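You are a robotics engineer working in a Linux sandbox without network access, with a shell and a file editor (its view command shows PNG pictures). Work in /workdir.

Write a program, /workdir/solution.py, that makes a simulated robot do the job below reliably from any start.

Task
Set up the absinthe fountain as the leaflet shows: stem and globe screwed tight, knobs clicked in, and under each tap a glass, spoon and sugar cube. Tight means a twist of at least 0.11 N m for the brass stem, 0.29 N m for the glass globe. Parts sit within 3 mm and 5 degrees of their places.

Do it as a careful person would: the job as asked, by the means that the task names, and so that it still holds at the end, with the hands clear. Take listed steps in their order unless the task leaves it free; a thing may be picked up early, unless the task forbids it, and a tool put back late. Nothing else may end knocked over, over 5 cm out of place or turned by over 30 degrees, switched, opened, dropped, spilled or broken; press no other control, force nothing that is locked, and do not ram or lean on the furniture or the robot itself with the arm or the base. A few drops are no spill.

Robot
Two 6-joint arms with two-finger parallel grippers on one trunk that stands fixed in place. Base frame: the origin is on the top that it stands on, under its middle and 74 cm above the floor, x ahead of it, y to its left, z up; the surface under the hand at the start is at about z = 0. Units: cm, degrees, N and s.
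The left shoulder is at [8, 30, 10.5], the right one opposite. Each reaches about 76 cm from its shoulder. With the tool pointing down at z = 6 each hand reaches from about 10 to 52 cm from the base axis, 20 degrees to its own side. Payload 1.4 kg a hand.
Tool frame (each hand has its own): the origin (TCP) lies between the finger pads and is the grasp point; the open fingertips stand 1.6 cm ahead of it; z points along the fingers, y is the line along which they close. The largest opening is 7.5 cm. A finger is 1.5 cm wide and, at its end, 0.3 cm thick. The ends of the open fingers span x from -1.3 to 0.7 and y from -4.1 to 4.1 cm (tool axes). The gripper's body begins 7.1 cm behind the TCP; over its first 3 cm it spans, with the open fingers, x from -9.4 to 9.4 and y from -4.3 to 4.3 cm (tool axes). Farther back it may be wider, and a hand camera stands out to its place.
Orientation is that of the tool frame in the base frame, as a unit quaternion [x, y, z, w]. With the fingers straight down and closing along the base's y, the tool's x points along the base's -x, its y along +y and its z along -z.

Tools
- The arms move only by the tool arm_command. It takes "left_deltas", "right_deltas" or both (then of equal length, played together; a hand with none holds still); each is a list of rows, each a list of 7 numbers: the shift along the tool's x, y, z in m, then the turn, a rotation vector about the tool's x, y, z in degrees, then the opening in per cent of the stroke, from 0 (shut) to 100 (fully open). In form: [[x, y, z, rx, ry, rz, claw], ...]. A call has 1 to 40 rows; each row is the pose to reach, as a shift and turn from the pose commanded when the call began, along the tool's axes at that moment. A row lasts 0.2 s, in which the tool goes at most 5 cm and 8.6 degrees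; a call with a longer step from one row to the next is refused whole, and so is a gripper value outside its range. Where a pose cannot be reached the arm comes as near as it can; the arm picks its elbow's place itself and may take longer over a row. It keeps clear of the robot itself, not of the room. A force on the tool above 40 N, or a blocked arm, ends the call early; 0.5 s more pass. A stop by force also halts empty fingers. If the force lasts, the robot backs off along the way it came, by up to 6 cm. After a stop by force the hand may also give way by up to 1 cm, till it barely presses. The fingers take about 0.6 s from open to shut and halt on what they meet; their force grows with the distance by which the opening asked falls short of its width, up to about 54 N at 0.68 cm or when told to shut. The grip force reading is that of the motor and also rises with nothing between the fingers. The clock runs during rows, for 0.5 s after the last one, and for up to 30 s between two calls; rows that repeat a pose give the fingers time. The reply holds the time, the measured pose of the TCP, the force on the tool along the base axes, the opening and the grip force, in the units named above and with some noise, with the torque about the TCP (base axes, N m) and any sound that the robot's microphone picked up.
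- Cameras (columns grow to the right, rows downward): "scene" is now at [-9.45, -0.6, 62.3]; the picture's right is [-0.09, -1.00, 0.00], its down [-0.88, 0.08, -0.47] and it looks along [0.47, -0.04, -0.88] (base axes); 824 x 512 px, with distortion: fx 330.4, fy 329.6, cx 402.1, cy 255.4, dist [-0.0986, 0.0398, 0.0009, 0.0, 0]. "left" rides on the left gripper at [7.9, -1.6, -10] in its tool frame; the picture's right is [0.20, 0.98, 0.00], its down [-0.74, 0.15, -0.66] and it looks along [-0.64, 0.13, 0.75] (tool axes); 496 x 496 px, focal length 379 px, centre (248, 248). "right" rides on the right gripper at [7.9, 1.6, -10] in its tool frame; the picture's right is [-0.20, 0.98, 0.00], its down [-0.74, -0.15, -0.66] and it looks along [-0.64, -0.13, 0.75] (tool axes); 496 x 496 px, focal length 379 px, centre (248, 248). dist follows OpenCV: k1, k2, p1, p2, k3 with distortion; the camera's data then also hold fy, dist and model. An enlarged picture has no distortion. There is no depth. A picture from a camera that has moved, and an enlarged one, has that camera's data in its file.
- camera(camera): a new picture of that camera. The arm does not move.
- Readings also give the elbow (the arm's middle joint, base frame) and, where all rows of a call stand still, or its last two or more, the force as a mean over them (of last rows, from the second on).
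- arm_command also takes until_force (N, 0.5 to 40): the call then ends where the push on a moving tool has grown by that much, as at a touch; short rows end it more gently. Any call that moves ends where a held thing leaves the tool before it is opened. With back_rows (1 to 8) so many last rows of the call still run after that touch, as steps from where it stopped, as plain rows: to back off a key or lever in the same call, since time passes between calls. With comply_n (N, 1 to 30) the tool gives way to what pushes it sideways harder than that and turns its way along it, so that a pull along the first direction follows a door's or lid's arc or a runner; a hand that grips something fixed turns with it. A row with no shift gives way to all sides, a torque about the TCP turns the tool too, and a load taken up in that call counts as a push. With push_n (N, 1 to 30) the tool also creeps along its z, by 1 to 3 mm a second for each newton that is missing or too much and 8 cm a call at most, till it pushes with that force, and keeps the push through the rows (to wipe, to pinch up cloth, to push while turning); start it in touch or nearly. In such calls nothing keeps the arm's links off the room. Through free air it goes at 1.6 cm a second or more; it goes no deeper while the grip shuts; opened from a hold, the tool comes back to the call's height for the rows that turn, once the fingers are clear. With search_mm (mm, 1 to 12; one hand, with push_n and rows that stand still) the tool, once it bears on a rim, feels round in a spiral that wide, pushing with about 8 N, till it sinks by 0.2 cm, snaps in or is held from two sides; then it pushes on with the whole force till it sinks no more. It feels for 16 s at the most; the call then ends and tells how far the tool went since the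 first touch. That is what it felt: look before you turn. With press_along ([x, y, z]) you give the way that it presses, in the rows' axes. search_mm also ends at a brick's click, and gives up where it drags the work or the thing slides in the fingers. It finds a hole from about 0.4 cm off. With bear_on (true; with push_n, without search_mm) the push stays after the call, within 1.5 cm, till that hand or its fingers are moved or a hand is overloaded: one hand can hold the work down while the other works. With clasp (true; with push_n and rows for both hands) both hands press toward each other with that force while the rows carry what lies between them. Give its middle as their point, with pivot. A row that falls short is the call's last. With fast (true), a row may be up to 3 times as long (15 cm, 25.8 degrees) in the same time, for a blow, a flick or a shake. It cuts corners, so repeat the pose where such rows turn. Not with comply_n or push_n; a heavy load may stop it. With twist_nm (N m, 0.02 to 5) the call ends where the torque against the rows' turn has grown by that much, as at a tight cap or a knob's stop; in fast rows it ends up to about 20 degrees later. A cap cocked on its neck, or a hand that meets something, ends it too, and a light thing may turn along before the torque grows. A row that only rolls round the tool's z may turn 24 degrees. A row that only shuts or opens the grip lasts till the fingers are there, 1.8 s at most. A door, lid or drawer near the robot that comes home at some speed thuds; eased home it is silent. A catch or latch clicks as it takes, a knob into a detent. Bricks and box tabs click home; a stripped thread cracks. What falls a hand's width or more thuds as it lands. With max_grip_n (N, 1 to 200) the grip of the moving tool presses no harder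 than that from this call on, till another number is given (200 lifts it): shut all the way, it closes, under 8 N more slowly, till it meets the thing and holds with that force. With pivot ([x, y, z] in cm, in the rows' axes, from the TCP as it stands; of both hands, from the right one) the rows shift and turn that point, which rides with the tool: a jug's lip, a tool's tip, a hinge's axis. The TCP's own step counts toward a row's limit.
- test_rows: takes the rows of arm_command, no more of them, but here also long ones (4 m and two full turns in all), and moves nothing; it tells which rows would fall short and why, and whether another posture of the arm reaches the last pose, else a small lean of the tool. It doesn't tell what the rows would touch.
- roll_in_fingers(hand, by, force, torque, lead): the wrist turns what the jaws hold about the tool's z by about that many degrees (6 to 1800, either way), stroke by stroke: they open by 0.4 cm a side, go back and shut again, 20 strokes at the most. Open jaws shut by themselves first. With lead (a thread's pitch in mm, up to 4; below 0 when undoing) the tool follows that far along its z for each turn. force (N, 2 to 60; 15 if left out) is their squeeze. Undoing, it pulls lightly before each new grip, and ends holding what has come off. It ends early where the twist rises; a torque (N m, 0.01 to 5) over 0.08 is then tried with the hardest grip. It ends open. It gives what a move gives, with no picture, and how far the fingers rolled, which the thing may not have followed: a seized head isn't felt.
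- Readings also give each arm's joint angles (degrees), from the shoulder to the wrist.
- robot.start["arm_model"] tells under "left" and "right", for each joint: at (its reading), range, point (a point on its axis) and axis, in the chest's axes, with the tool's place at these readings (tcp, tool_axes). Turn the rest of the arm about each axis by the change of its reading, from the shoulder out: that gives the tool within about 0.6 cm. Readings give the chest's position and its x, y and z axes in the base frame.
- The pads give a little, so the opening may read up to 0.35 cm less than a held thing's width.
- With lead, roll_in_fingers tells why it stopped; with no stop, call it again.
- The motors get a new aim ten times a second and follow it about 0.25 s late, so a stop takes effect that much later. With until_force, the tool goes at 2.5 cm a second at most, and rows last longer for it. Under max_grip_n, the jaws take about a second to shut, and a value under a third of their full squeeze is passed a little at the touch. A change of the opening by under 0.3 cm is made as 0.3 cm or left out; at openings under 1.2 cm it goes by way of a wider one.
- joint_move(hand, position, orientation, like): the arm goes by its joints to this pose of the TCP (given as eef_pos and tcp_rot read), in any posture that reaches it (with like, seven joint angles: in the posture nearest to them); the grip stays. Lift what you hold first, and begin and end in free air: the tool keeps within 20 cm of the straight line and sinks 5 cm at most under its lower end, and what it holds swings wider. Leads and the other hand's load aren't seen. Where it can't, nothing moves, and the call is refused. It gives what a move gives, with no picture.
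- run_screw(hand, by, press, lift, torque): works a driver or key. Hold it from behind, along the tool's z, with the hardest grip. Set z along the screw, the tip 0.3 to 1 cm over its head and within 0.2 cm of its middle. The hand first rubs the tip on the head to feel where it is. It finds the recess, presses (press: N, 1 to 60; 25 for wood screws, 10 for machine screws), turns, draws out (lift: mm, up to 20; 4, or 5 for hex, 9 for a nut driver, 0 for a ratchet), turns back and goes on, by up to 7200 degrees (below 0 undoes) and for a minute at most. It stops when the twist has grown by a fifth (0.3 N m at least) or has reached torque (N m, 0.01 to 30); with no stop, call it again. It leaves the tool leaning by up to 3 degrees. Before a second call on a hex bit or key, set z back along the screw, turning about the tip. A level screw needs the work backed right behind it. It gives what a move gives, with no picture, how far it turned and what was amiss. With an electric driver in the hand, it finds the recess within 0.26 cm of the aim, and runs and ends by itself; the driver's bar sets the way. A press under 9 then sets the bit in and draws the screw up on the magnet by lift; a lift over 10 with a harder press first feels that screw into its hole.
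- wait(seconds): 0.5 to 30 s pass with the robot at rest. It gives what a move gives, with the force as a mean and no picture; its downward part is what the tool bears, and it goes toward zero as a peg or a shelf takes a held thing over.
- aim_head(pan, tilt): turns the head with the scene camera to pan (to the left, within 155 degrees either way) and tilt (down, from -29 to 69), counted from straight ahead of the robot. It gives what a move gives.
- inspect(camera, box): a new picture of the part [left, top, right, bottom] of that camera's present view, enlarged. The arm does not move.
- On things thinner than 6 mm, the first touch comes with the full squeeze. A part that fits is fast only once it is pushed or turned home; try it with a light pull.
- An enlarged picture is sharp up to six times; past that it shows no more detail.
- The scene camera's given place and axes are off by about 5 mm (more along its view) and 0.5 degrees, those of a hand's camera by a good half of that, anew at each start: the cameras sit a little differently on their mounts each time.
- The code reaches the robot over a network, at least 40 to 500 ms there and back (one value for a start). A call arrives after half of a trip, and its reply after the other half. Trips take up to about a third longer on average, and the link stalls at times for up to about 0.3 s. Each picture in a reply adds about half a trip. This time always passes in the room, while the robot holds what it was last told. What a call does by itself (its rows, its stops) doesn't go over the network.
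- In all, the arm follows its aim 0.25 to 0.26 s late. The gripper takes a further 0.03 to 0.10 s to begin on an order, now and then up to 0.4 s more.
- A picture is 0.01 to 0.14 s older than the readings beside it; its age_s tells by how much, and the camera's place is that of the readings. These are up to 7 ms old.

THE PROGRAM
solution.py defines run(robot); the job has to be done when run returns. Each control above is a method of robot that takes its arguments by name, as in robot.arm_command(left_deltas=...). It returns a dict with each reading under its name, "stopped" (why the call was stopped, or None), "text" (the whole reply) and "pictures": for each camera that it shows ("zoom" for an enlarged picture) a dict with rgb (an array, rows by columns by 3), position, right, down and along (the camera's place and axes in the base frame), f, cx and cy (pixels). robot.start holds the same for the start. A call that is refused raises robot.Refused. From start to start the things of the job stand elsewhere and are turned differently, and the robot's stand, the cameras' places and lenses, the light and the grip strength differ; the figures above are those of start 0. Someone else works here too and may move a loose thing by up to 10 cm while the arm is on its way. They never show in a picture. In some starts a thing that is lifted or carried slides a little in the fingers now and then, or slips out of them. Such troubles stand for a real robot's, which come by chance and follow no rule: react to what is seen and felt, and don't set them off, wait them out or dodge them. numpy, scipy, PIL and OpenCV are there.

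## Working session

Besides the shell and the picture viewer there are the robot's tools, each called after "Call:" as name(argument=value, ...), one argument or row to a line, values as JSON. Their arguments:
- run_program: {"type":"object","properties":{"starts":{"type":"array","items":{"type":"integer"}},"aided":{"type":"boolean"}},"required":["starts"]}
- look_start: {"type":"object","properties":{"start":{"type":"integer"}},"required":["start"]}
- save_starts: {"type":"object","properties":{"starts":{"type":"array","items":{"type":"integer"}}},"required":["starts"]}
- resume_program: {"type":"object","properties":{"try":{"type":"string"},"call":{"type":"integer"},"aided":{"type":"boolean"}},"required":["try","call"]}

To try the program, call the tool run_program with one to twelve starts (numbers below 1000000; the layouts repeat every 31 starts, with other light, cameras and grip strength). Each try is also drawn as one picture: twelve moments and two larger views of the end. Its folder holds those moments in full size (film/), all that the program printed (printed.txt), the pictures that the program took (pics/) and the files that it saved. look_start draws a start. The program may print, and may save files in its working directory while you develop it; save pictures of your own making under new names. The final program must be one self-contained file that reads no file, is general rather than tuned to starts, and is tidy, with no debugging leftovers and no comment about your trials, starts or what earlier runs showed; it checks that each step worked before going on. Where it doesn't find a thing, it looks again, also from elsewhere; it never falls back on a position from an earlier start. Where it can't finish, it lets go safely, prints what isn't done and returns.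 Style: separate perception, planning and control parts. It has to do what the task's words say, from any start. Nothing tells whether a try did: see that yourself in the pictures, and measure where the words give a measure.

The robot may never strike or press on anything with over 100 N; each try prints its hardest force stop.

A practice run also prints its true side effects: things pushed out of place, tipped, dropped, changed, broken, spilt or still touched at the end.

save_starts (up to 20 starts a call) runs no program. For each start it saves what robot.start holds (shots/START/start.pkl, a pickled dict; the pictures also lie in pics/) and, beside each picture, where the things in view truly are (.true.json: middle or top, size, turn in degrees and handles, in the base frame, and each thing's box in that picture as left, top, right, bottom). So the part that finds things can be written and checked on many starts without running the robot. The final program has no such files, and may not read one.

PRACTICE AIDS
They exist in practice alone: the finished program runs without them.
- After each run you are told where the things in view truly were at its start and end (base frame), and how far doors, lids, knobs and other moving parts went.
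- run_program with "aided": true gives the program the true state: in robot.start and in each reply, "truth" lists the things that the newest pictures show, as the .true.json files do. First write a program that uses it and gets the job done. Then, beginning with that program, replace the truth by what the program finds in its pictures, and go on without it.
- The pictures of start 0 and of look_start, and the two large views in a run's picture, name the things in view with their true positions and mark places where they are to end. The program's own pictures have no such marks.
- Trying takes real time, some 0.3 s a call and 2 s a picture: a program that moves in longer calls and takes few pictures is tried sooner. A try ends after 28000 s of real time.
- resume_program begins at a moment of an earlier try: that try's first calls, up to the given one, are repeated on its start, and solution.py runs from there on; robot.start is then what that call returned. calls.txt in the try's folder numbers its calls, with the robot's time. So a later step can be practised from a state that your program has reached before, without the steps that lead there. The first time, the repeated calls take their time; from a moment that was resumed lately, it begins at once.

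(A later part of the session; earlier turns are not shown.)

```bash
cd /workdir; cat src/40_arm.py src/45_room.py; cat exp/hj.py
```

```text
# ------------------------------------------------------------------------------------------------
# Planning: the arms
# ------------------------------------------------------------------------------------------------

LOWER = np.array([-140, -88, 28, -88, -88, -118.0])
UPPER = np.array([140, 118, 175, 88, 88, 118.0])
RAISED = np.array([0, -10, 80, 40, 0, 0.0])
PARKED = np.array([0, -24, 76, -14, 0, 0.0])
UPPER_ARM, FOREARM, WRIST = np.array([0, 0, 26.4]), np.array([-6, 0, 24.5]), np.array([0, 0, 7.4])
TOOL = np.array([4.4, 0, 16.63])

# How far an arm's readings may be off: the place and lean of its foot, then its six joints.
ARM_SPREAD = np.array([1.1, 0.7, 0.4, 0.5, 0.7, 0.3, 0.6, 0.6, 0.8, 2.6, 1.9, 2.6])
STIFFNESS = np.array([80, 80, 80, 10, 10, 10.0])   # of the joints, in N m a radian
ARM_PLAY = np.diag(np.square([0.08] * 3 + [math.radians(0.25)] * 3))


def link_frames(foot, q):
    """The frames of the six links and of the tool, for any number of postures."""
    q = np.moveaxis(np.asarray(q, float), -1, 0)
    joints = [rot_z(q[0]), shift(2, 0, 0) @ rot_y(q[1]), shift(*UPPER_ARM) @ rot_y(q[2]),
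              shift(*FOREARM) @ rot_y(q[3]), shift(*WRIST) @ rot_x(q[4]), rot_z(q[5]), shift(*TOOL)]
    return list(itertools.accumulate(joints, np.matmul, initial=foot))[1:]


def joint_angles(T):
    """The postures that put the tool at poses given from the arm's foot, or as near as the arm gets."""
    wrist = T[..., :3, 3] - T[..., :3, :3] @ TOOL
    swing = np.degrees(np.arctan2(wrist[..., 1], wrist[..., 0]))
    M = rot_z(-swing) @ T
    pitch = (np.arctan2(M[..., 0, 2], M[..., 2, 2]) + 1) % (2 * np.pi) - 1
    ahead, high = norm(wrist[..., :2]) - 2 - WRIST[2] * np.sin(pitch), wrist[..., 2] - WRIST[2] * np.cos(pitch)
    a, b = norm(UPPER_ARM), norm(FOREARM)
    bend = np.arccos(np.clip((ahead ** 2 + high ** 2 - a * a - b * b) / (2 * a * b), -1, 1))
    shoulder = np.arctan2(ahead, high) - np.arctan2(b * np.sin(bend), a + b * np.cos(bend))
    elbow = bend + math.atan2(-FOREARM[0], FOREARM[2])
    rest = [shoulder, elbow, pitch - shoulder - elbow, -np.arcsin(np.clip(M[..., 1, 2], -1, 1)),
            np.arctan2(M[..., 1, 0], M[..., 1, 1])]
    return np.stack([swing] + [np.degrees(angle) for angle in rest], -1)


def joint_room(q):
    """Degrees left to a joint's limit, or till the wrist is over the arm's foot; below zero past that."""
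    pitches = np.radians(np.cumsum(q[..., 1:4], -1))
    links = np.array([UPPER_ARM, FOREARM, WRIST])
    out = 2 + np.sin(pitches) @ links[:, 2] + np.cos(pitches) @ links[:, 0]
    return np.minimum(np.minimum(q - LOWER, UPPER - q).min(-1), 2 * (out - 8.5))


class Arm:
    """One arm: its readings, and what the cameras have shown about where it truly is."""

    def __init__(self, name, side):
        self.name, self.side = name, side
        self.foot = shift(6, 30 * side, 10.5)
        self.error, self.doubt = np.zeros(len(ARM_SPREAD)), np.diag(ARM_SPREAD ** 2)
        self.slack = np.eye(4)
        self.frame = Frame()
        self.lens = Frame(parent=self.frame)
        self.q = self.reading = self.width = self.aim = None
        self.held = self.grip = self.source = None   # what it holds, how, and where that was taken from
        self.opening, self.engaged = OPENING, False
        self.snags = []   # postures in which the arm met something unforeseen
        self.palm = Thing("palm", self.frame, PALM)
        self.pedestal = Thing("pedestal", Frame(self.foot), PEDESTAL)
        self.lens_mount = Thing("lens mount", self.frame, lens_mount_shape(side))
        self.link_shapes = [Shape().solid(rod(a - 0.7 * r * unit(np.subtract(b, a)),
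                                              b + 0.7 * r * unit(np.subtract(b, a)), r))
                            for _, a, b, r in LINKS]

    def read(self, reply):
        self.reading = pose_of(Rotation.from_quat(reply[self.name + "_tcp_rot"]).as_matrix(),
                               reply[self.name + "_eef_pos"])
        self.width = reply[self.name + "_width"]
        self._update()

    def _update(self):
        self.q = self._posture(self.error)
        self.frame.reset(self.present())

    def _foot_as_read(self, error):
        return self.foot @ from_twist(np.concatenate([error[:3], np.radians(error[3:6])]))

    def _posture(self, error):
        """The true posture behind the present reading, if that has these errors."""
        return joint_angles(inverse(self._foot_as_read(error)) @ self.reading @ self.slack) - error[6:]

    def as_read(self, q):
        """What the tool's pose reads as when the arm truly stands in a posture."""
        return link_frames(self._foot_as_read(self.error), q + self.error[6:])[-1] @ inverse(self.slack)

    def links(self, q):
        return link_frames(self.foot, q)

    def tool(self, q):
        return self.links(q)[-1]

    def present(self):
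        return self.tool(self.q)

    def solve(self, T):
        return joint_angles(inverse(self.foot) @ T)

    def _screws(self, q, point):
        """How each joint (rows) shifts a point of the tool, in m, and turns the tool."""
        frames = self.links(q)
        axes = np.stack([frame[..., :3, k] for frame, k in zip(frames, (2, 1, 1, 1, 0, 2))], -2)
        levers = point - np.stack([frame[..., :3, 3] for frame in frames[:6]], -2)
        return np.concatenate([np.cross(axes, levers / 100), axes], -1)

    def pressing(self, q, point, down, twist=0):
        """What to command so that the soft joints, held at q, press down on a point and twist clockwise."""
        return q - np.degrees(self._screws(q, point) @ [0, 0, down, 0, 0, twist] / STIFFNESS)

    def _sensitivity(self):
        """How the tool's true pose changes with each of the errors."""
        reading, columns = self.as_read(self.q), []
        for nudge in 0.01 * np.eye(len(self.error)):
            error = self.error + nudge
            changed = link_frames(self._foot_as_read(error), self.q + error[6:])[-1] @ inverse(self.slack)
            columns.append(to_twist(inverse(changed) @ reading) / 0.01)
        return np.column_stack(columns)

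    def loosen(self):
        """Frees the tool's frame for a fit, as far as it is in doubt."""
        self.slack = np.eye(4)
        self._update()
        J = self._sensitivity()
        self.frame.reset(spread=J @ self.doubt @ J.T + ARM_PLAY)

    def learn(self):
        """Takes what a fit made of the tool's frame into the arm's model; the slack takes the rest."""
        frame = self.frame
        gain = self.doubt @ self._sensitivity().T @ np.linalg.inv(frame.covariance)
        self.error = self.error + gain @ to_twist(inverse(frame.expected) @ frame.pose)
        self.doubt = self.doubt - gain @ (frame.covariance - frame.posterior) @ gain.T
        self.doubt = self.doubt + np.diag((0.02 * ARM_SPREAD) ** 2)
        self.slack = inverse(self.reading) @ self.as_read(self.solve(frame.pose))
        self._update()

    def fingers(self):
        return Thing("fingers", self.frame, fingers_shape(round(self.width, 1)))

    def _body(self, q, frame):
        frames = self.links(q)
        links = [Thing("link", Frame(frames[link[0]]), shape) for link, shape in zip(LINKS, self.link_shapes)]
        hand = [Thing(part.kind, frame, part.shape) for part in (self.palm, self.lens_mount, self.fingers())]
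        return hand + links + [self.pedestal]

    def body(self):
        """The arm as it stands now, as things."""
        return self._body(self.q, self.frame)

    def parked_body(self):
        return self._body(PARKED, Frame(self.tool(PARKED)))


# ------------------------------------------------------------------------------------------------
# Planning: clearance and paths
# ------------------------------------------------------------------------------------------------

TRAVEL_GAP = 1.5     # kept from everything on the way
FAR = 4.0            # clearances are not told apart beyond this
EFFORT = np.array([0.5, 0.5, 0.4, 0.25, 0.2, 0.12])   # cm that a degree of each joint may move the hand
POLE = Thing("pole", Frame(), Shape().solid(rod((0, 0, 0), (0, 0, 3), 6))
             .solid(np.vstack([rod((0, 0, 0), (0, 0, 30), 3.5), rod((-9, 0, 55), (-9, 0, 70), 9)])))


def fence(x, y, height=200):
    return Thing("fence", Frame(), Shape().solid(box_corners(x, y, (-10, height))))


REACH = np.array([(-3, -105), (71, 105)])        # two corners of the area in which the arms work
UNSEEN = fence((14, 200), (-200, 200), 11)       # where parts may stand that are not found yet


def link_balls():
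    rows = []
    for link, a, b, radius in LINKS:
        count = int(norm(np.subtract(b, a)) / radius) + 2
        rows.append((link, np.linspace(a, b, count), np.full(count, radius)))
    return rows


LINK_BALLS = link_balls()


def distances(things, points, radii, floor=0):
    """The least distance from each row of balls to the things and the table."""
    least = np.minimum((points[..., 2] - radii).min(-1) - floor, FAR)
    low, high = (points - radii[:, None]).min(1) - FAR, (points + radii[:, None]).max(1) + FAR
    for thing in things:
        corners = thing.corners()
        rows = np.flatnonzero(((low < corners.max(0)) & (high > corners.min(0))).all(1))
        if len(rows):
            local = apply(inverse(thing.pose), points[rows])
            outside = np.maximum(np.maximum(thing.shape.bounds[0] - local, local - thing.shape.bounds[1]), 0)
            boxed = norm(outside) - radii
            row, ball = np.nonzero(boxed < least[rows, None].clip(0.01))
            found = thing.shape.distance(local[row, ball]) - radii[ball]
            np.minimum.at(least, rows[row], np.where(outside[row, ball].any(1),
                                                     np.maximum(found, boxed[row, ball]), found))
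    return least


class Space:
    """The free space of one arm among things that stand still."""

    def __init__(self, arm, things):
        self.arm, self.things = arm, list(things) + [POLE]

    def clearance(self, q, width, load=None):
        """For each posture, the least distance of the arm, and of a load's points, from anything."""
        q = np.atleast_2d(q)
        result = np.full(len(q), -9.0)
        good = joint_room(q) > 0
        if not good.any():
            return result
        frames = self.arm.links(q[good])
        balls = [finger_balls(round(width, 1)), hand_balls(self.arm.side)]
        balls = np.vstack(balls + ([] if load is None else [np.column_stack([load, np.zeros(len(load))])]))
        hand, radii = apply(frames[-1], balls[:, :3]), balls[:, 3]
        links = [apply(frames[link], centres) for link, centres, _ in LINK_BALLS]
        limbs = np.concatenate([links[0][:, 2:]] + links[1:], 1)
        limb_radii = np.concatenate([r for _, _, r in LINK_BALLS])[2:]
        from_shoulder = apply(inverse(frames[1]), hand)
        from_shoulder[..., 2] -= from_shoulder[..., 2].clip(0, UPPER_ARM[2])
        result[good] = np.min([distances(self.things + [self.arm.pedestal], hand, radii),
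                               distances(self.things, limbs, limb_radii) - 0.5,
                               (norm(from_shoulder) - radii).min(1) - LINKS[0][3]], 0)
        for snag in self.arm.snags:
            result = np.minimum(result, norm((q - snag) * EFFORT) / 2 - 0.3)
        return result

    def shades(self, q, point, eye):
        """In which postures the arm hides a point from an eye."""
        frames, hand = self.arm.links(q), hand_balls(self.arm.side)
        centres = [apply(frames[-1], hand[:, :3])] + [apply(frames[link], c) for link, c, _ in LINK_BALLS]
        radii = np.concatenate([hand[:, 3]] + [r for _, _, r in LINK_BALLS])
        return (norm(np.cross(np.concatenate(centres, 1) - point, unit(eye - point))) < radii + 0.5).any(1)

    def levelled(self, q, upright):
        """Postures near q in which a way given in the tool frame points straight up."""
        if upright is None:
            return q
        T = self.arm.tool(q)
        way = T[:, :3, :3] @ upright
        turn = unit(np.cross(way, UP)) * np.arccos(way[:, 2:].clip(-1, 1))
        T[:, :3, :3] = Rotation.from_rotvec(turn).as_matrix() @ T[:, :3, :3]
        return self.arm.solve(T)

    def leg(self, a, b, upright):
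        """Postures from a to b, close enough together for a check."""
        share = np.linspace(0, 1, int(np.abs(b - a) @ EFFORT) + 3)[:, None]
        q = a + share * (b - a)
        level = self.levelled(q, upright)
        return level + (1 - share) * (a - level[0]) + share * (b - level[-1])

    def path(self, start, goal, width, load=None, upright=None):
        """Legs of postures that lead from start to goal, or None. Two trees grow till they meet."""
        random, ends = np.random.default_rng(0), np.array([start, goal])
        end_gaps, end_points = self.clearance(ends, width, load), self.arm.tool(ends)[:, :3, 3]

        def stretch(a, b):
            """The free beginning of the leg from a to b, and whether that is all of it."""
            q = self.leg(a, b, upright)
            away = norm(self.arm.tool(q)[:, None, :3, 3] - end_points)
            needed = np.minimum((end_gaps - 0.15 + 0.25 * away).min(1), TRAVEL_GAP)
            free = (self.clearance(q[1:], width, load) >= needed[1:]) & (np.abs(np.diff(q, axis=0)).max(1) < 20)
            return (q, True) if free.all() else (q[:free.argmin() + 1], False)

        def nearest(tree, q):
            return tree[norm((np.array([branch[-1] for branch in tree]) - q) * EFFORT).argmin()]

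        if stretch(start, goal)[1]:
            return [self.leg(start, goal, upright)]
        trees, routes = ([[start]], [[goal]]), []
        for turn in range(900):
            if len(routes) >= (4 if turn < 150 else 1):
                break
            tree, other = trees[turn % 2], trees[1 - turn % 2]
            targets = start + (random.random((12, 1)) * 1.6 - 0.3).clip(0, 1) * (goal - start)
            targets += random.normal(size=(12, 6)) * random.random((12, 1)) * [35, 25, 25, 35, 30, 30]
            targets[:, 1] -= 25 * random.random(12)
            targets = self.levelled(targets.clip(LOWER + 4, UPPER - 4), upright)
            target = targets[(self.clearance(targets, width, load) > TRAVEL_GAP + 1).argmax()]
            branch = nearest(tree, target)
            q, whole = stretch(branch[-1], target)
            if not whole and (len(q) < 5 or not stretch(branch[-1], target := q[len(q) * 2 // 3])[1]):
                continue
            tree.append(branch + [target])
            for facing in (other[0], nearest(other, target)):
                if stretch(target, facing[-1])[1]:
                    routes.append((tree[-1] + facing[::-1])[::-1 if turn % 2 else 1])
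                    break
        for route in routes:
            for i in range(len(route)):
                j = next((j for j in range(len(route) - 1, i + 1, -1) if stretch(route[i], route[j])[1]), i + 1)
                del route[i + 1:j]
        best = min(routes, key=lambda r: (norm(np.diff(r, axis=0) * EFFORT) + 6).sum(), default=None)
        return best and [self.leg(a, b, upright) for a, b in zip(best, best[1:])]

# ---- development harness ----
import pickle,os,time,sys,traceback,types
np.set_printoptions(precision=2,suppress=True,linewidth=200)
KIND={'marble base':'base','brass stem':'stem','brass crossarm':'crossarm','green tap knob':'knob','absinthe glass':'glass','glass globe':'globe','brass lid':'lid','slotted spoon':'spoon','sugar cube':'cube'}
def log(*a,**k): print(f'[{SPY.n}]',*a,file=open('log.txt','a'),**k)
def say(*a): print(f'[{SPY.n}]',*a); log(*a)
class Spy:
    def __init__(s,robot): s.r=robot; s.start=robot.start; s.Refused=robot.Refused; s.n=0; s.truth=[]; s.last=robot.start; s.head=[]; s.base=None
    def __getattr__(s,name):
        if name.startswith('__'): raise AttributeError(name)
        def f(**k):
            s.n+=1; r=getattr(s.r,name)(**k); s.last=r
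            if r.get('truth'):
                s.truth=r['truth']
                if k.get('camera')=='scene': s.head=r['truth']
                s.base=next((np.array(t['centre']) for t in s.truth if 'marble' in t['name']),s.base)
            if r.get('stopped'): log('stopped:',r['stopped'])
            x=[l for l in r.get('text','').split('\n') if l and not l.startswith(('left_','right_','left joints','right joints','stops so','chest','head','time','stopped'))]
            if x and name=='arm_command': log('NOTE',x)
            return r
        return f
def draw(view,things,others=()):
    im=view.rgb.copy()
    for th in things:
        t=Trace(view,th,list(others)+list(things),300)
        if len(t):
            for p,r in zip(view.project(t.points())[0]-.5,t.rim): cv2.circle(im,(int(p[0]*16),int(p[1]*16)),11,(0,255,255) if r else (255,0,255),-1,cv2.LINE_AA,4)
    return im
_Fit=Fit; SPY=None; JOB=None
class Fit(_Fit):
    quiet=False
    def __init__(s,pairs,others=(),*a,**k):
        before={id(t):t.pose for _,t in pairs}; t0=time.process_time()
        super().__init__(pairs,others,*a,**k)
        if SPY is None or Fit.quiet or not pairs: return
        views=list({id(v):v for v,_ in pairs}.values()); os.makedirs('fits',exist_ok=True)
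        if not os.path.exists(f'fits/{SPY.n:04d}.jpg'):
            ims=[draw(v,[t for w,t in pairs if w is v],s.others) for v in views[:3]]; h=max(i.shape[0] for i in ims)
            cv2.imwrite(f'fits/{SPY.n:04d}.jpg',np.hstack([np.pad(i,((0,h-i.shape[0]),(0,0),(0,0))) for i in ims])[...,::-1],[1,80])
        things=list({id(t):t for _,t in pairs}.values())
        log(f'   fit {time.process_time()-t0:.1f}s',*[f"{t.kind} {'/'.join('%.2f'%s.support(t,v) for v in views)} mv {gap(before[id(t)],t.pose)[0]:.2f},{gap(before[id(t)],t.pose)[1]:.1f};" for t in things],*[f'tool {to_twist(inverse(a.frame.expected)@a.frame.pose)*[1,1,1,57,57,57]}' for a in JOB.rig.arms if a.frame in s.frames])
_agreement=agreement
def agreement(views,thing,others):
    r=_agreement(views,thing,others); log(f'      agree {thing.kind} {r[0]:.2f} seen {r[1]:.2f}'); return r
_revise=revise
def revise(views,thing,others,spread):
    p0=thing.pose; tr=truth_of(thing)
    if tr is not None:
        os.makedirs('smp',exist_ok=True); keep=[(v.rgb,v._blurred,v._slopes) for v in views]
        for v in views: v.rgb,v._blurred,v._slopes=cv2.imencode('.jpg',v.rgb,[1,96,cv2.IMWRITE_JPEG_SAMPLING_FACTOR,cv2.IMWRITE_JPEG_SAMPLING_FACTOR_444])[1],{},{}
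        class P(pickle.Pickler):
            def persistent_id(s,o): return next((k for k,v in SHAPES.items() if v is o),None) if isinstance(o,Shape) else None
        P(open(f'smp/{SPY.n:04d}_{others.index(thing):02d}_{thing.kind}.pkl','wb')).dump((views,thing,others,spread,tr,held(thing)))
        for v,k in zip(views,keep): v.rgb,v._blurred,v._slopes=k
    Fit.quiet=True; r=_revise(views,thing,others,spread); Fit.quiet=False; g=gap(p0,thing.pose)
    if held(thing) or g[0]>0 or r[0]<0.5: log(f'    revise {thing.kind} {r[0]:.2f} seen {r[1]:.2f}',f'MOVED {g[0]:.2f},{g[1]:.1f}' if g[0]>0 else '',f'est-true {thing.middle-tr}' if tr is not None else '',*[f'w {a.width}' for a in JOB.rig.arms if a.held is thing])
    return r
def held(thing): return any(a.held is thing for a in JOB.rig.arms)
def truth_of(thing):
    c=[np.array(t['centre']) for t in SPY.truth+SPY.head if KIND.get(t['name'])==thing.kind and norm(t['centre']-thing.middle)<2.5]
    if not c or SPY.base is None: return None
    return c[0]+(JOB.base.position-SPY.base)*[1,1,0]
def wrap_method(cls,name,before=None,after=None):
    old=getattr(cls,name)
    def f(s,*a,**k):
        if before: before(s,*a,**k)
        r=old(s,*a,**k)
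        if after: after(s,r,*a,**k)
        return r
    setattr(cls,name,f)
def brief(x):
    if isinstance(x,Thing): return f'{x.kind}{x.middle.round(1)}'
    if isinstance(x,Arm): return x.name
    if isinstance(x,Hold): return f'{x.arm.name} tilt {180-lean(x.grasp):.0f} at {x.grasp[:3,3].round(1)}'
    if isinstance(x,(int,float)): return f'{x:.2f}'
    if isinstance(x,Goal): return f'goal{x.pose[:3,3].round(1)}'
    return ''
for _n in 'close_views calibrate reach take carry line_up lower feel_in let_go set_down swing click screw tighten park rise'.split():
    wrap_method(Hands,_n,lambda s,*a,_n=_n,**k: log(_n,*map(brief,a)))
def _ease(s,r,arm,q,*a,**k): log('      ease F',r.get(arm.name+'_mean force',r[arm.name+'_contact_force']),'M',r[arm.name+'_torque'],'tcp',arm.present()[:3,3],'yaw %.1f'%heading(arm.present()[:3,1]))
wrap_method(Rig,'ease',None,_ease)
def _q(s,*a,**k): Fit.quiet=True
def _ex(s,r,thing,known): Fit.quiet=False; log(f'   cand {thing.kind} {r:.2f}',thing.middle.round(1))
wrap_method(Sight,'examine',_q,_ex)
def save(name):
    os.makedirs('ck',exist_ok=True); r=JOB.rig.robot; JOB.rig.robot=None; pickle.dump((SPY.n,JOB),open(f'ck/{name}.pkl','wb')); JOB.rig.robot=r
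def _start(s,place): save(f'{SPY.n:04d}'); log('== PLACE',place and place.kind,f'cpu {time.process_time():.0f}')
wrap_method(Job,'find_all',_start)
wrap_method(Job,'look_again',lambda s: say('look again',s.scout.missing()),lambda s,r: say('still missing',s.scout.missing()))
def true_errors():
    b=[t for t in SPY.head if 'marble' in t['name']]
    if not b: return {}
    b=b[0]; yaw=b['yaw']+180*round(wrap(heading(JOB.base.pose[:3,0])-b['yaw'])/180); B=shift(*b['centre'][:2],0)@rot_z(yaw); out={}
    for p in JOB.places:
        want=apply(p.pose,SHAPES[p.kind].bounds.mean(0)*[0,1,1]); c=[(norm(apply(inverse(B),t['centre'])-want),i,t) for i,t in enumerate(SPY.head) if KIND.get(t['name'])==p.kind]
        if p.thing and c:
            t=min(c)[2]; out[p]=f"{(apply(inverse(B),t['centre'])-want).round(2)}"+(f"{wrap(t['yaw']-yaw,90):.1f}" if len(TURNS[p.kind])<5 else '')+f"t{t['tilt']:.0f}"
    return out
def _rev(s,r,arm=None):
    tr=true_errors(); L=[]
    for p in s.places:
        if p.thing:
            c,P=p.carrier(s.base); m=SHAPES[p.kind].bounds.mean(0); d=apply(inverse(s.base.pose),apply(p.thing.pose,m))-apply(p.pose,m)
            L.append(f"{p.kind}{'' if p.done else '!'} {d.round(2)}{p.error(s.base)[1]:.1f}"+(f' TRUE {tr[p]}' if p in tr else ''))
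    log('REVIEW',*L,sep='\n        ')
wrap_method(Job,'review',None,_rev)
wrap_method(Job,'examine',lambda s,p: say('examine',p.kind),lambda s,r,p: say('  ->',p.done,p.thing and np.round(p.error(s.base),2),true_errors().get(p)))
wrap_method(Hands,'shut_on',None,lambda s,r,t,h: log('   width',h.arm.width))
wrap_method(Job,'fill',None,lambda s,r,p: print(f'{p.kind}@{SPY.n}',end=' '))
def _rec(s,e):
    tb=e.__traceback__; w=[]
    while tb: w+=[tb.tb_frame.f_code.co_name]*(tb.tb_frame.f_code.co_name!='f'); tb=tb.tb_next
    say('  ^ at','>'.join(w[1:])); log('SETBACK',e); save(f'{SPY.n:04d}x')
wrap_method(Job,'recover',_rec)
_m=types.ModuleType('sol'); sys.modules['sol']=_m
for _n,_v in list(globals().items()):
    if isinstance(_v,type) and _v.__module__==__name__: _v.__module__='sol'; setattr(_m,_v.__name__,_v)
def run(robot):
    global SPY,JOB
    SPY=Spy(robot); t0=time.time()
    try:
        if robot.start['time_s']>0:
            SPY.n,JOB=pickle.load(open('/workdir/runs/'+open('/workdir/resume.txt').read().strip(),'rb')); JOB.rig.robot=SPY; JOB.rig._note(robot.start)
        else:
            JOB=Job(SPY); JOB.rig.park_both()
        JOB.run()
    except Exception as e:
        print('CRASH',''.join(traceback.format_exc().splitlines(True)[-7:])); log(traceback.format_exc()); save('crash')
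    print(f'\nEND calls {SPY.n} real {time.time()-t0:.0f}s cpu {time.process_time():.0f}s sim {SPY.last.get("time_s")}')
```

```bash
cd /workdir; cat src/20_shapes.py | sed -n 95,400p; cat lg.sh
```

```text
            (radius, height), before, after = profile[i], normals[i - 1], normals[i]
            convex = before[0] * after[1] - before[1] * after[0] > 0
            sharp = before @ after < math.cos(math.radians(50))
            angle = np.linspace(0, 2 * np.pi, max(12, int(6.3 * radius / self.spacing)), False)
            out = np.column_stack([np.cos(angle), np.sin(angle), 0 * angle])
            turned = [v @ at[:3, :3].T for v in (np.cross(UP, out), before[0] * out + before[1] * UP,
                                                 after[0] * out + after[1] * UP)]
            if convex or sharp:
                self._add_edges(apply(at, radius * out + height * UP), *turned, tint,
                                convex + 2 * sharp)
        for (r0, z0), (r1, z1) in zip(profile, profile[1:]) if filled else ():
            if z1 > z0 + 0.05:
                self.solid(apply(at, rod([0, 0, z0], [0, 0, z1], max(r0, 0.01), max(r1, 0.01), 12)), tint == "clear")
        return self

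    def plate(self, outline, low, high, tint):
        """A flat piece with a counter-clockwise outline, or a slot with a clockwise one."""
        ring = np.column_stack([outline, np.zeros(len(outline))])
        sides = np.cross(unit(np.roll(ring, -1, 0) - ring), UP)
        for a, b, side, before in zip(ring, np.roll(ring, -1, 0), sides, np.roll(sides, 1, 0)):
            self._add_line(a + high * UP, b + high * UP, side, UP, tint, 3)
            self._add_line(a + low * UP, b + low * UP, side, -UP, tint, 3)
            self._add_line(a + low * UP, a + high * UP, side, before, tint, 3)
        return self

    def block(self, points, tint):
        """The convex body round the points."""
        hull = ConvexHull(points)
        for i, (corners, others) in enumerate(zip(hull.simplices, hull.neighbors)):
            for k, j in enumerate(others):
                first, second = hull.equations[i, :3], hull.equations[j, :3]
                if j > i and first @ second < 0.9999:
                    a, b = hull.points[np.delete(corners, k)]
                    self._add_line(a, b, first, second, tint, 1 + 2 * (first @ second < 0.6))
        return self.solid(points)

    def loft(self, sections, tint):
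        """A body through counter-clockwise cross sections, given from its root to its free end."""
        sections = np.array(sections, float)
        for low, high in zip(sections, sections[1:]):
            across = np.roll(low + high, -1, 0) - (low + high)
            sides = unit(np.cross(across, high - low + np.roll(high - low, -1, 0)))
            for a, b, side, before in zip(low, high, sides, np.roll(sides, 1, 0)):
                self._add_line(a, b, side, before, tint, 1)
            self.solid(np.vstack([low, high]))
        for a, b, side in zip(high, np.roll(high, -1, 0), sides):
            self._add_line(a, b, side, UP, tint, 1)
        return self

    def corners(self):
        return np.vstack([solid.corners for solid in self.solids])

    def bounds(self):
        return np.array([self.corners.min(0), self.corners.max(0)])

    def skin(self):
        """Points spread thinly through the shape."""
        points = np.vstack([self.corners] + [(s.corners[:, None] * k + s.corners * (1 - k)).reshape(-1, 3)
                                             for s in self.solids for k in (0.25, 0.5)])
        cell = max(0.8, min(self.bounds[1] - self.bounds[0]) / 4)
        return points[np.unique(np.round(points / cell), axis=0, return_index=True)[1]]

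    def distance(self, points):
        """From points to the shape; never more than the true distance, and below zero inside."""
        return np.min([(points @ s.bevelled[:3] + s.bevelled[3]).max(-1) for s in self.solids], 0)

    def outline(self, eye):
        """Edges as seen from the eye: points, tangents, outward ways, tints, and which are rims."""
        e = self.edges
        sight = eye - e[:, :3]
        first, second = (sight * e[:, 6:9]).sum(1) > 0, (sight * e[:, 9:12]).sum(1) > 0
        rim = (first != second) & (e[:, 13] % 2 == 1)
        keep = rim | (first & second & (e[:, 13] >= 2))
        e = e[keep]
        rows = [np.column_stack([e[:, :6], e[:, 6:9] + e[:, 9:12], e[:, 12], rim[keep]])]
        for profile, at, tint in self.lathes:
            x, y, z = apply(inverse(at), eye)
            for a, b in zip(profile, profile[1:]):
                count = round(norm(b - a) / self.spacing)
                nr, nz = unit([b[1] - a[1], a[0] - b[0]])
                if not count or nr < 0.05:
                    continue
                cosine = (a[0] - nz / nr * (z - a[1])) / max(math.hypot(x, y), 1e-6)
                for side in (1, -1) if abs(cosine) < 1 else ():
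                    angle = math.atan2(y, x) + side * math.acos(cosine)
                    plane = np.array([[math.cos(angle), math.sin(angle), 0], UP]) @ at[:3, :3].T
                    row = np.empty((count, 11))
                    share = (np.arange(count)[:, None] + 0.5) / count
                    row[:, :3] = (a + share * (b - a)) @ plane + at[:3, 3]
                    row[:, 3:] = [*(unit(b - a) @ plane), *(np.array([nr, nz]) @ plane), tint, 1]
                    rows.append(row)
        return np.vstack(rows)


def mirrored(half):
    """Counter-clockwise outline from its right half, given from the bottom up."""
    return half + [(-x, y) for x, y in reversed(half)]


def rounded_box(x, y, z, radius):
    inner = box_corners(*[(a + radius, b - radius) for a, b in (x, y, z)])
    return (inner[:, None] + radius * COMPASS).reshape(-1, 3)


SLAB_TOP, BOSS_TOP, STUD_TOP = 2.12, 4.0, 5.1  # heights on the base
RING_X = 9.8                                   # rings, from the base's middle
STEM_COLLAR, STEM_TOP = 12.25, 16.3
HUB_HEIGHT, SOCKET_X, SOCKET_TOP = 3.0, 7.5, 2.4
KNOB_PIN, KNOB_HEIGHT = 1.4, 3.6
GLASS_HEIGHT, GLOBE_HEIGHT, LID_PLUG = 10.05, 11.2, 0.7
SPOON_THICKNESS, CUBE_SIZE = 0.2, 1.6
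REST_HEIGHT, DISH_FLOOR = 1.6, 0.4


def base_shape():
    top = SLAB_TOP
    shape = Shape(0.2).block(rounded_box((-14, 14), (-5.75, 5.75), (0.3, top), 0.2), "white")
    shape.lathe([(0, top), (3.58, top), (3.58, 2.4), (1.82, 3.18), (1.6, BOSS_TOP), (0, BOSS_TOP)], "brass")
    shape.lathe([(0.35, BOSS_TOP), (0.35, STUD_TOP), (0, STUD_TOP)], "brass")
    for x in (-RING_X, RING_X):
        shape.lathe([(2.9, top), (3.2, top), (3.2, 2.5), (2.9, 2.5), (2.9, top), (3.2, top)], "brass",
                    shift(x, 0, 0), filled=False)
    return shape


def stem_shape():
    return Shape().lathe([(0, 0), (1.58, 0), (1.49, 1.35), (0.89, 2.25), (1.22, 5.1), (1.21, 9.5),
                          (0.88, 11.05), (1.47, 11.77), (1.47, STEM_COLLAR), (0.58, STEM_COLLAR),
                          (0.58, 15.1), (0.36, 15.25), (0.36, STEM_TOP), (0, STEM_TOP)], "brass")


def crossarm_shape():
    shape = Shape().lathe([(0, 0), (1.64, 0), (1.64, HUB_HEIGHT), (0.61, HUB_HEIGHT), (0.61, 2.5)], "brass")
    for turn in (rot_z(0), rot_z(180)):
        shape.lathe([(0, 0.2), (0.55, 0.2), (0.99, 0.6), (0.99, SOCKET_TOP), (0.46, SOCKET_TOP),
                     (0.46, 2)], "brass", turn @ shift(SOCKET_X, 0, 0))
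        tube = turn @ shift(0, 0, 1.2) @ rot_y(90)
        shape.lathe([(0.48, 1.6), (0.48, SOCKET_X - 1)], "brass", tube, ends=False)
        shape.lathe([(0.28, SOCKET_X + 1), (0.28, 9.5)], "brass", tube, ends=False)
        shape.lathe([(0, 0.25), (0.28, 0.25), (0.28, 0.9)], "brass", turn @ shift(RING_X, 0, 0))
    return shape


def knob_shape():
    shape = Shape(0.06)
    shape.lathe([(0, 0), (0.28, 0), (0.38, 0.17), (0.38, KNOB_PIN), (0.78, KNOB_PIN), (0.78, 1.8),
                 (0.7, 1.8)], "brass")
    return shape.lathe([(0.7, 1.8), (0.87, 2.15), (0.86, 3.3), (0.65, 3.55), (0, KNOB_HEIGHT)], "green")


def glass_shape():
    return Shape().lathe([(0, 0), (2.48, 0), (2.48, 0.3), (0.76, 0.92), (0.72, 2.5), (1.18, 3.3),
                          (1.87, 4.1), (2.1, 5.5), (2.5, 7.8), (2.9, GLASS_HEIGHT),
                          (0, GLASS_HEIGHT)], "green")


def globe_shape():
    shape = Shape().lathe([(0, 0), (2.12, 0), (1.9, 1.6), (1.5, 1.6)], "brass")
    shape.lathe([(1.9, 1.6), (3.1, 2.2), (3.9, 2.9), (4.3, 3.6), (4.77, 5.4), (4.72, 6.3), (4.15, 7.9),
                 (3.5, 8.5), (2.54, 9.2), (2.54, 9.7)], "clear")
    return shape.lathe([(2.5, 9.7), (2.68, 9.7), (2.68, GLOBE_HEIGHT), (0, GLOBE_HEIGHT)], "brass")


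def lid_shape():
    return Shape(0.1).lathe([(0, 0), (2.22, 0), (2.22, LID_PLUG), (2.8, LID_PLUG), (2.8, 1.0),
                             (1.7, 1.7), (0.5, 2.1), (0.78, 2.55), (0.75, 3.5), (0.54, 3.8), (0, 3.8)],
                            "brass")


def spoon_shape():
    """The origin is under the middle of the slots; the tip points along y."""
    handle = [(0.3, -8.92), (0.54, -8.6), (0.4, -4.0)]
    blade = [(0.4, -4.0), (1.7, -3.1), (1.78, -2.7), (1.52, 2.4), (1.35, 2.8), (0.15, 4.17)]
    shape = Shape(0.1).plate(mirrored(handle + blade[1:]), 0, SPOON_THICKNESS, "steel")
    for x, y in itertools.product((-0.9, 0, 0.9), (-1.8, -0.1, 1.6)):
        slot = [(x - 0.13, y - 0.6), (x - 0.13, y + 0.6), (x + 0.13, y + 0.6), (x + 0.13, y - 0.6)]
        shape.plate(slot, SPOON_THICKNESS - 0.01, SPOON_THICKNESS, "none")
    for half in (handle, blade):
        shape.solid([(x, y, z) for x, y in mirrored(half) for z in (0, SPOON_THICKNESS)])
    return shape


def cube_shape():
    return Shape(0.08).block(box_corners((-0.78, 0.78), (-0.78, 0.78), (0.02, 1.58)), "white")


def rest_shape():
    shape = Shape(0.15).block(box_corners((-3.4, 3.4), (-0.5, 0.5), (0, 0.8)), "wood")
    for x in (-3.9, 3.9):
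        shape.block(box_corners((x - 0.5, x + 0.5), (-4.8, 4.8), (0, REST_HEIGHT)), "wood")
    return shape


def dish_shape():
    half = [(4.3, -3.35), (4.75, -3.2), (4.95, -2.7), (4.95, 2.7), (4.75, 3.2), (4.3, 3.35)]
    shape = Shape(0.15).plate(mirrored(half), 0.1, 0.7, "dark")
    shape.solid([(x, y, z) for x, y in mirrored(half) for z in (0.1, DISH_FLOOR)])
    for side in (1, -1):
        shape.solid(box_corners((-4.3, 4.3), (2.9 * side, 3.35 * side), (0.1, 0.7)))
        shape.solid(box_corners((4.5 * side, 4.95 * side), (-2.7, 2.7), (0.1, 0.7)))
    return shape


def leaflet_shape():
    """The board faces toward -x; the origin is under the middle of its lower edge."""
    shape = Shape(0.5).block([(x, y, z) for x, z in ((0, 0.2), (0.2, 0.1), (12.4, 26.5), (12.6, 26.4))
                              for y in (-21, 21)], "white")
    return shape.solid([(x, y, z) for x, z in ((1, 0), (19.3, 0), (13, 26)) for y in (-20.8, 20.8)])


def pick_block_shape():
    shape = Shape(0.25).block(box_corners((-10, 10), (-2.25, 2.25), (0, 2.6)), "wood")
    return shape.solid(box_corners((-9, 9), (-0.9, 0.9), (2.6, 13.2)))


SHAPES = {"base": base_shape(), "stem": stem_shape(), "crossarm": crossarm_shape(),
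          "knob": knob_shape(), "glass": glass_shape(), "globe": globe_shape(), "lid": lid_shape(),
          "spoon": spoon_shape(), "cube": cube_shape(), "rest": rest_shape(), "dish": dish_shape(),
          "block": Shape(0.15).block(box_corners((-5, 5), (-1.8, 1.8), (0, 2)), "wood"),
          "stand": Shape(0.3).block(box_corners((-13.5, 13.5), (-3.5, 3.5), (0, 3.2)), "dark"),
          "leaflet": leaflet_shape(), "pick block": pick_block_shape()}

PARTS = {"stem": 1, "glass": 2, "spoon": 2, "cube": 2, "crossarm": 1, "knob": 2, "globe": 1, "lid": 1}

# The turns about its axis that leave each thing looking the same; round things go by ten degrees.
TURNS = {kind: rot_z(np.arange(0, 360, {"stem": 10, "glass": 10, "knob": 10, "globe": 10, "lid": 10, "cube": 90,
                                        "spoon": 360, "leaflet": 360}.get(kind, 180))) for kind in SHAPES}


def resting_poses(shape, leans):
    """Poses in which a shape lies on the table, on the faces of its hull nearest to these leans."""
    planes, poses = ConvexHull(shape.corners).equations, []
    for degrees in leans:
        down = -rot_y(degrees)[2, :3]
        down = planes[(planes[:, :3] @ down).argmax(), :3]
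        pose = rot_y(math.degrees(math.atan2(math.hypot(*down[:2]), -down[2])))
        middle = apply(pose, shape.bounds.mean(0))
        poses.append(shift(-middle[0], -middle[1], -apply(pose, shape.corners)[:, 2].min()) @ pose)
    return poses


# How each thing may lie on the table; the first way is the usual one.
RESTS = {kind: [np.eye(4)] for kind in SHAPES} | {kind: resting_poses(SHAPES[kind], leans) for kind, leans in {
    "stem": (90, 0), "knob": (90,), "glass": (0, 90)}.items()}
RESTS["spoon"].insert(0, shift(0, 0, REST_HEIGHT))

# The heights at which things lie on other things.
FLOORS = {"base": SLAB_TOP, "dish": DISH_FLOOR}

# Cross sections of a finger in the tool frame: z, the two limits of x, and the two limits of y
# counted from the gripping face.
FINGER = np.array([[-6.5, 0.78, -9.4, 0.6, 2.7], [-5, 0.78, -6.7, 0.42, 2.3], [-3, 0.79, -4.41, 0.19, 1.47],
                   [-1.5, 0.8, -3.08, 0.1, 0.8], [0, 0.76, -1.72, 0.01, 0.53], [1, 0.76, -0.85, 0, 0.34],
                   [1.6, 0.7, -0.35, 0.01, 0.28]])
OPENING = 7.5


@functools.cache
def fingers_shape(width):
    shape = Shape(0.1)
    for side in (1, -1):
        shape.loft([[(x, side * (width / 2 + y), z) for x, y in ((a, c), (a, d), (b, d), (b, c))][::side]
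                    for z, a, b, c, d in FINGER[1:]], "dark")
    return shape


@functools.cache
def finger_balls(width):
    """Balls (x, y, z, radius) that fill both fingers."""
    balls = []
    for z in (1.45, 1.0, 0.5, -0.1, -0.9, -1.8, -2.9, -4.1, -5.2, -6.3):
        front, back, inner, outer = (np.interp(z, FINGER[:, 0], FINGER[:, i]) for i in range(1, 5))
        radius = (outer - inner) / 2
        for x in np.linspace(front - radius, back + radius, int((front - back) / (3.2 * radius)) + 1):
            balls += [(x, side * (width / 2 + inner + radius), z, radius) for side in (1, -1)]
    return np.array(balls)


def hand_balls(side):
    """Balls that fill the gripper's body, its motor and its camera."""
    body = [(x, y, -7.8, 1.8) for x in (-8.2, -5.6, -3, -0.4) for y in (-4, -1.4, 1.4, 4)]
    motor = [(-4.4, 0, z, 3.6) for z in (-11.5, -14.5, -17.5, -20)] + [(-8.3, 0, -10.2, 2)]
    stalk = [(x, -0.15 * side * (x + 2), -12.3, 1.1) for x in (0.5, 2.8, 5.1)]
    return np.array(body + motor + stalk + [(8.7, -1.75 * side, -11.3, 2.5)])


PALM = Shape().solid(box_corners((-9.4, 0.9), (-5, 5), (-9, -6.2))).solid(rod((-4.4, 0, -9), (-4.4, 0, -20), 3.2))


def lens_mount_shape(side):
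    shape = Shape().solid(rod((-1.6, 0, -12.5), (7, -1.5 * side, -12), 0.7))
    return shape.solid(rod((8.7, -1.75 * side, -13.2), (8.7, -1.75 * side, -9.8), 2))


# The links of an arm as rods in their own frames: link, one end, the other end, radius.
LINKS = [(1, (0, 0, 0), (0, 0, 26.4), 4.1), (2, (-6, 0, 3), (-6, 0, 24.5), 3.9),
         (2, (0, -1.7, 0), (0, 1.7, 0), 4.4), (2, (-6, -1.7, 1.5), (-6, 1.7, 1.5), 4.2),
         (3, (0, 0, 0), (0, 0, 7.4), 4.3), (3, (-4.5, 0, 6.6), (-8, 0, 7), 4.1)]
PEDESTAL = Shape().solid(rod((0, 0, -10.5), (0, 0, 4), 5.5)).solid(box_corners((-6, 6), (-10, 10), (-10.5, -9)))
#!/bin/bash
# lg.sh run from to [pattern to drop]
awk -v a=$2 -v b=$3 '{ if (match($0,/^\[[0-9]+\]/)) n=substr($0,2,RLENGTH-2)+0; if (n>=a && n<=b) print }' runs/$1/log.txt | grep -v -E "${4:-cand|agree}" | cut -c1-${W:-200}
```

```bash
cd /workdir; ls runs/047_start6; cat runs/047_start6/printed.txt | head -60; W=200 ./lg.sh 047_start6 285 310
```

```text
calls.txt
ck
film
film.png
fits
log.txt
pics
printed.txt
smp
solution.py
stem@170 glass@201 glass@234 spoon@269 spoon@299 Setback: the cube is not where it was
[302]   ^ at fill>insert>bring>take>reach
[302] look again ['cube']
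[374] still missing ['cube']
cube@418 [418] look again ['cube']
[443] still missing []
Setback: the left hand did not get there
[473]   ^ at fill>insert>line_up>glide
Setback: no way was found to bring the cube to its place
[476]   ^ at fill>insert>bring
Setback: no way was found to bring the cube to its place
[479]   ^ at fill>insert>bring
Setback: no way was found to bring the cube to its place
[482]   ^ at fill>insert>bring
Setback: no way was found to bring the cube to its place
[484]   ^ at fill>insert>bring
Setback: no way was found to bring the cube to its place
[486]   ^ at fill>insert>bring
Setback: no way was found to bring the cube to its place
[488]   ^ at fill>insert>bring
Not done: cube, crossarm, knob, knob, globe, lid

END calls 490 real 706s cpu 124s sim None
[285]    fit 0.5s base 0.77/0.00 mv 0.01,0.1; stem 0.76/0.00 mv 0.00,0.1; glass 0.77/0.00 mv 0.02,0.2; spoon 0.69/0.79 mv 0.07,0.2; tool [-0.01  0.07 -0.02 -0.02  0.04 -0.01]
[285]     revise spoon 0.77 seen 0.80 MOVED 0.05,0.2 est-true [ 0.02 -0.05  0.04] w 0.9
[292]    fit 0.5s base 0.77/0.00 mv 0.00,0.0; stem 0.75/0.00 mv 0.00,0.0; glass 0.77/0.89 mv 0.01,0.0; spoon 0.77/0.78 mv 0.13,0.9; tool [-0.03  0.07  0.02  0.24  0.58  0.13]
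[292]     revise spoon 0.79 seen 0.81  est-true [0.1  0.04 0.11] w 0.9
[292] lower left goal[28.9  7.9 12.2] 0.10
[295] let_go left
[299]    fit 0.8s base 0.81/0.89 mv 0.01,0.0; stem 0.69/0.00 mv 0.01,0.0; glass 0.69/0.88 mv 0.03,0.0; glass 0.63/0.00 mv 0.03,0.1; spoon 0.76/0.75 mv 0.02,0.1; spoon 0.74/0.00 mv 0.01,0.0; tool [-0.0
[299]     revise stem 0.68 seen 1.00 MOVED 0.00,0.1 est-true [-0.01  0.03  0.02]
[299]     revise glass 0.72 seen 0.85 MOVED 0.00,0.0 est-true [ 0.1  -0.08  0.06]
[299]     revise glass 0.66 seen 0.84 MOVED 0.00,0.1 est-true [-0.01 -0.01  0.04]
[299]     revise spoon 0.77 seen 0.85 MOVED 0.04,0.0 est-true [ 0.13 -0.01  0.01]
[299]     revise spoon 0.75 seen 1.00 MOVED 0.01,0.1 est-true [ 0.01  0.06 -0.02]
[299]
        REVIEW
        stem [0.01 0.01 0.07]0.2 TRUE [0.   0.   0.05]t0
        glass [ 0.01 -0.21  0.  ]0.2 TRUE [ 0.09 -0.18 -0.05]t0
        glass [-0.1   0.01 -0.  ]0.2 TRUE [-0.08  0.08 -0.05]t0
        spoon [-0.    0.04  0.01]0.1 TRUE [0.04 0.09 0.03]0.0t0
        spoon [ 0.02 -0.04  0.  ]0.2 TRUE [-0.01  0.05  0.03]0.0t0
[299] == PLACE cube cpu 59
[299] park right
[299] take cube[43.5 32.9  1.2] left tilt 12 at [-0.  -0.2  2.1]
[299] reach cube[43.5 32.9  1.2] left tilt 12 at [-0.  -0.2  2.1] 
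[302]    fit 0.1s cube 0.00/0.00 mv 0.00,0.0; tool [-0.  0. -0. -0. -0. -0.]
[302]   ^ at fill>insert>bring>take>reach
[302] SETBACK the cube is not where it was
[302] == PLACE cube cpu 60
[302] look again ['cube']
[305] rise left 
[306] park left
[307] rise right 
[307] park right
```

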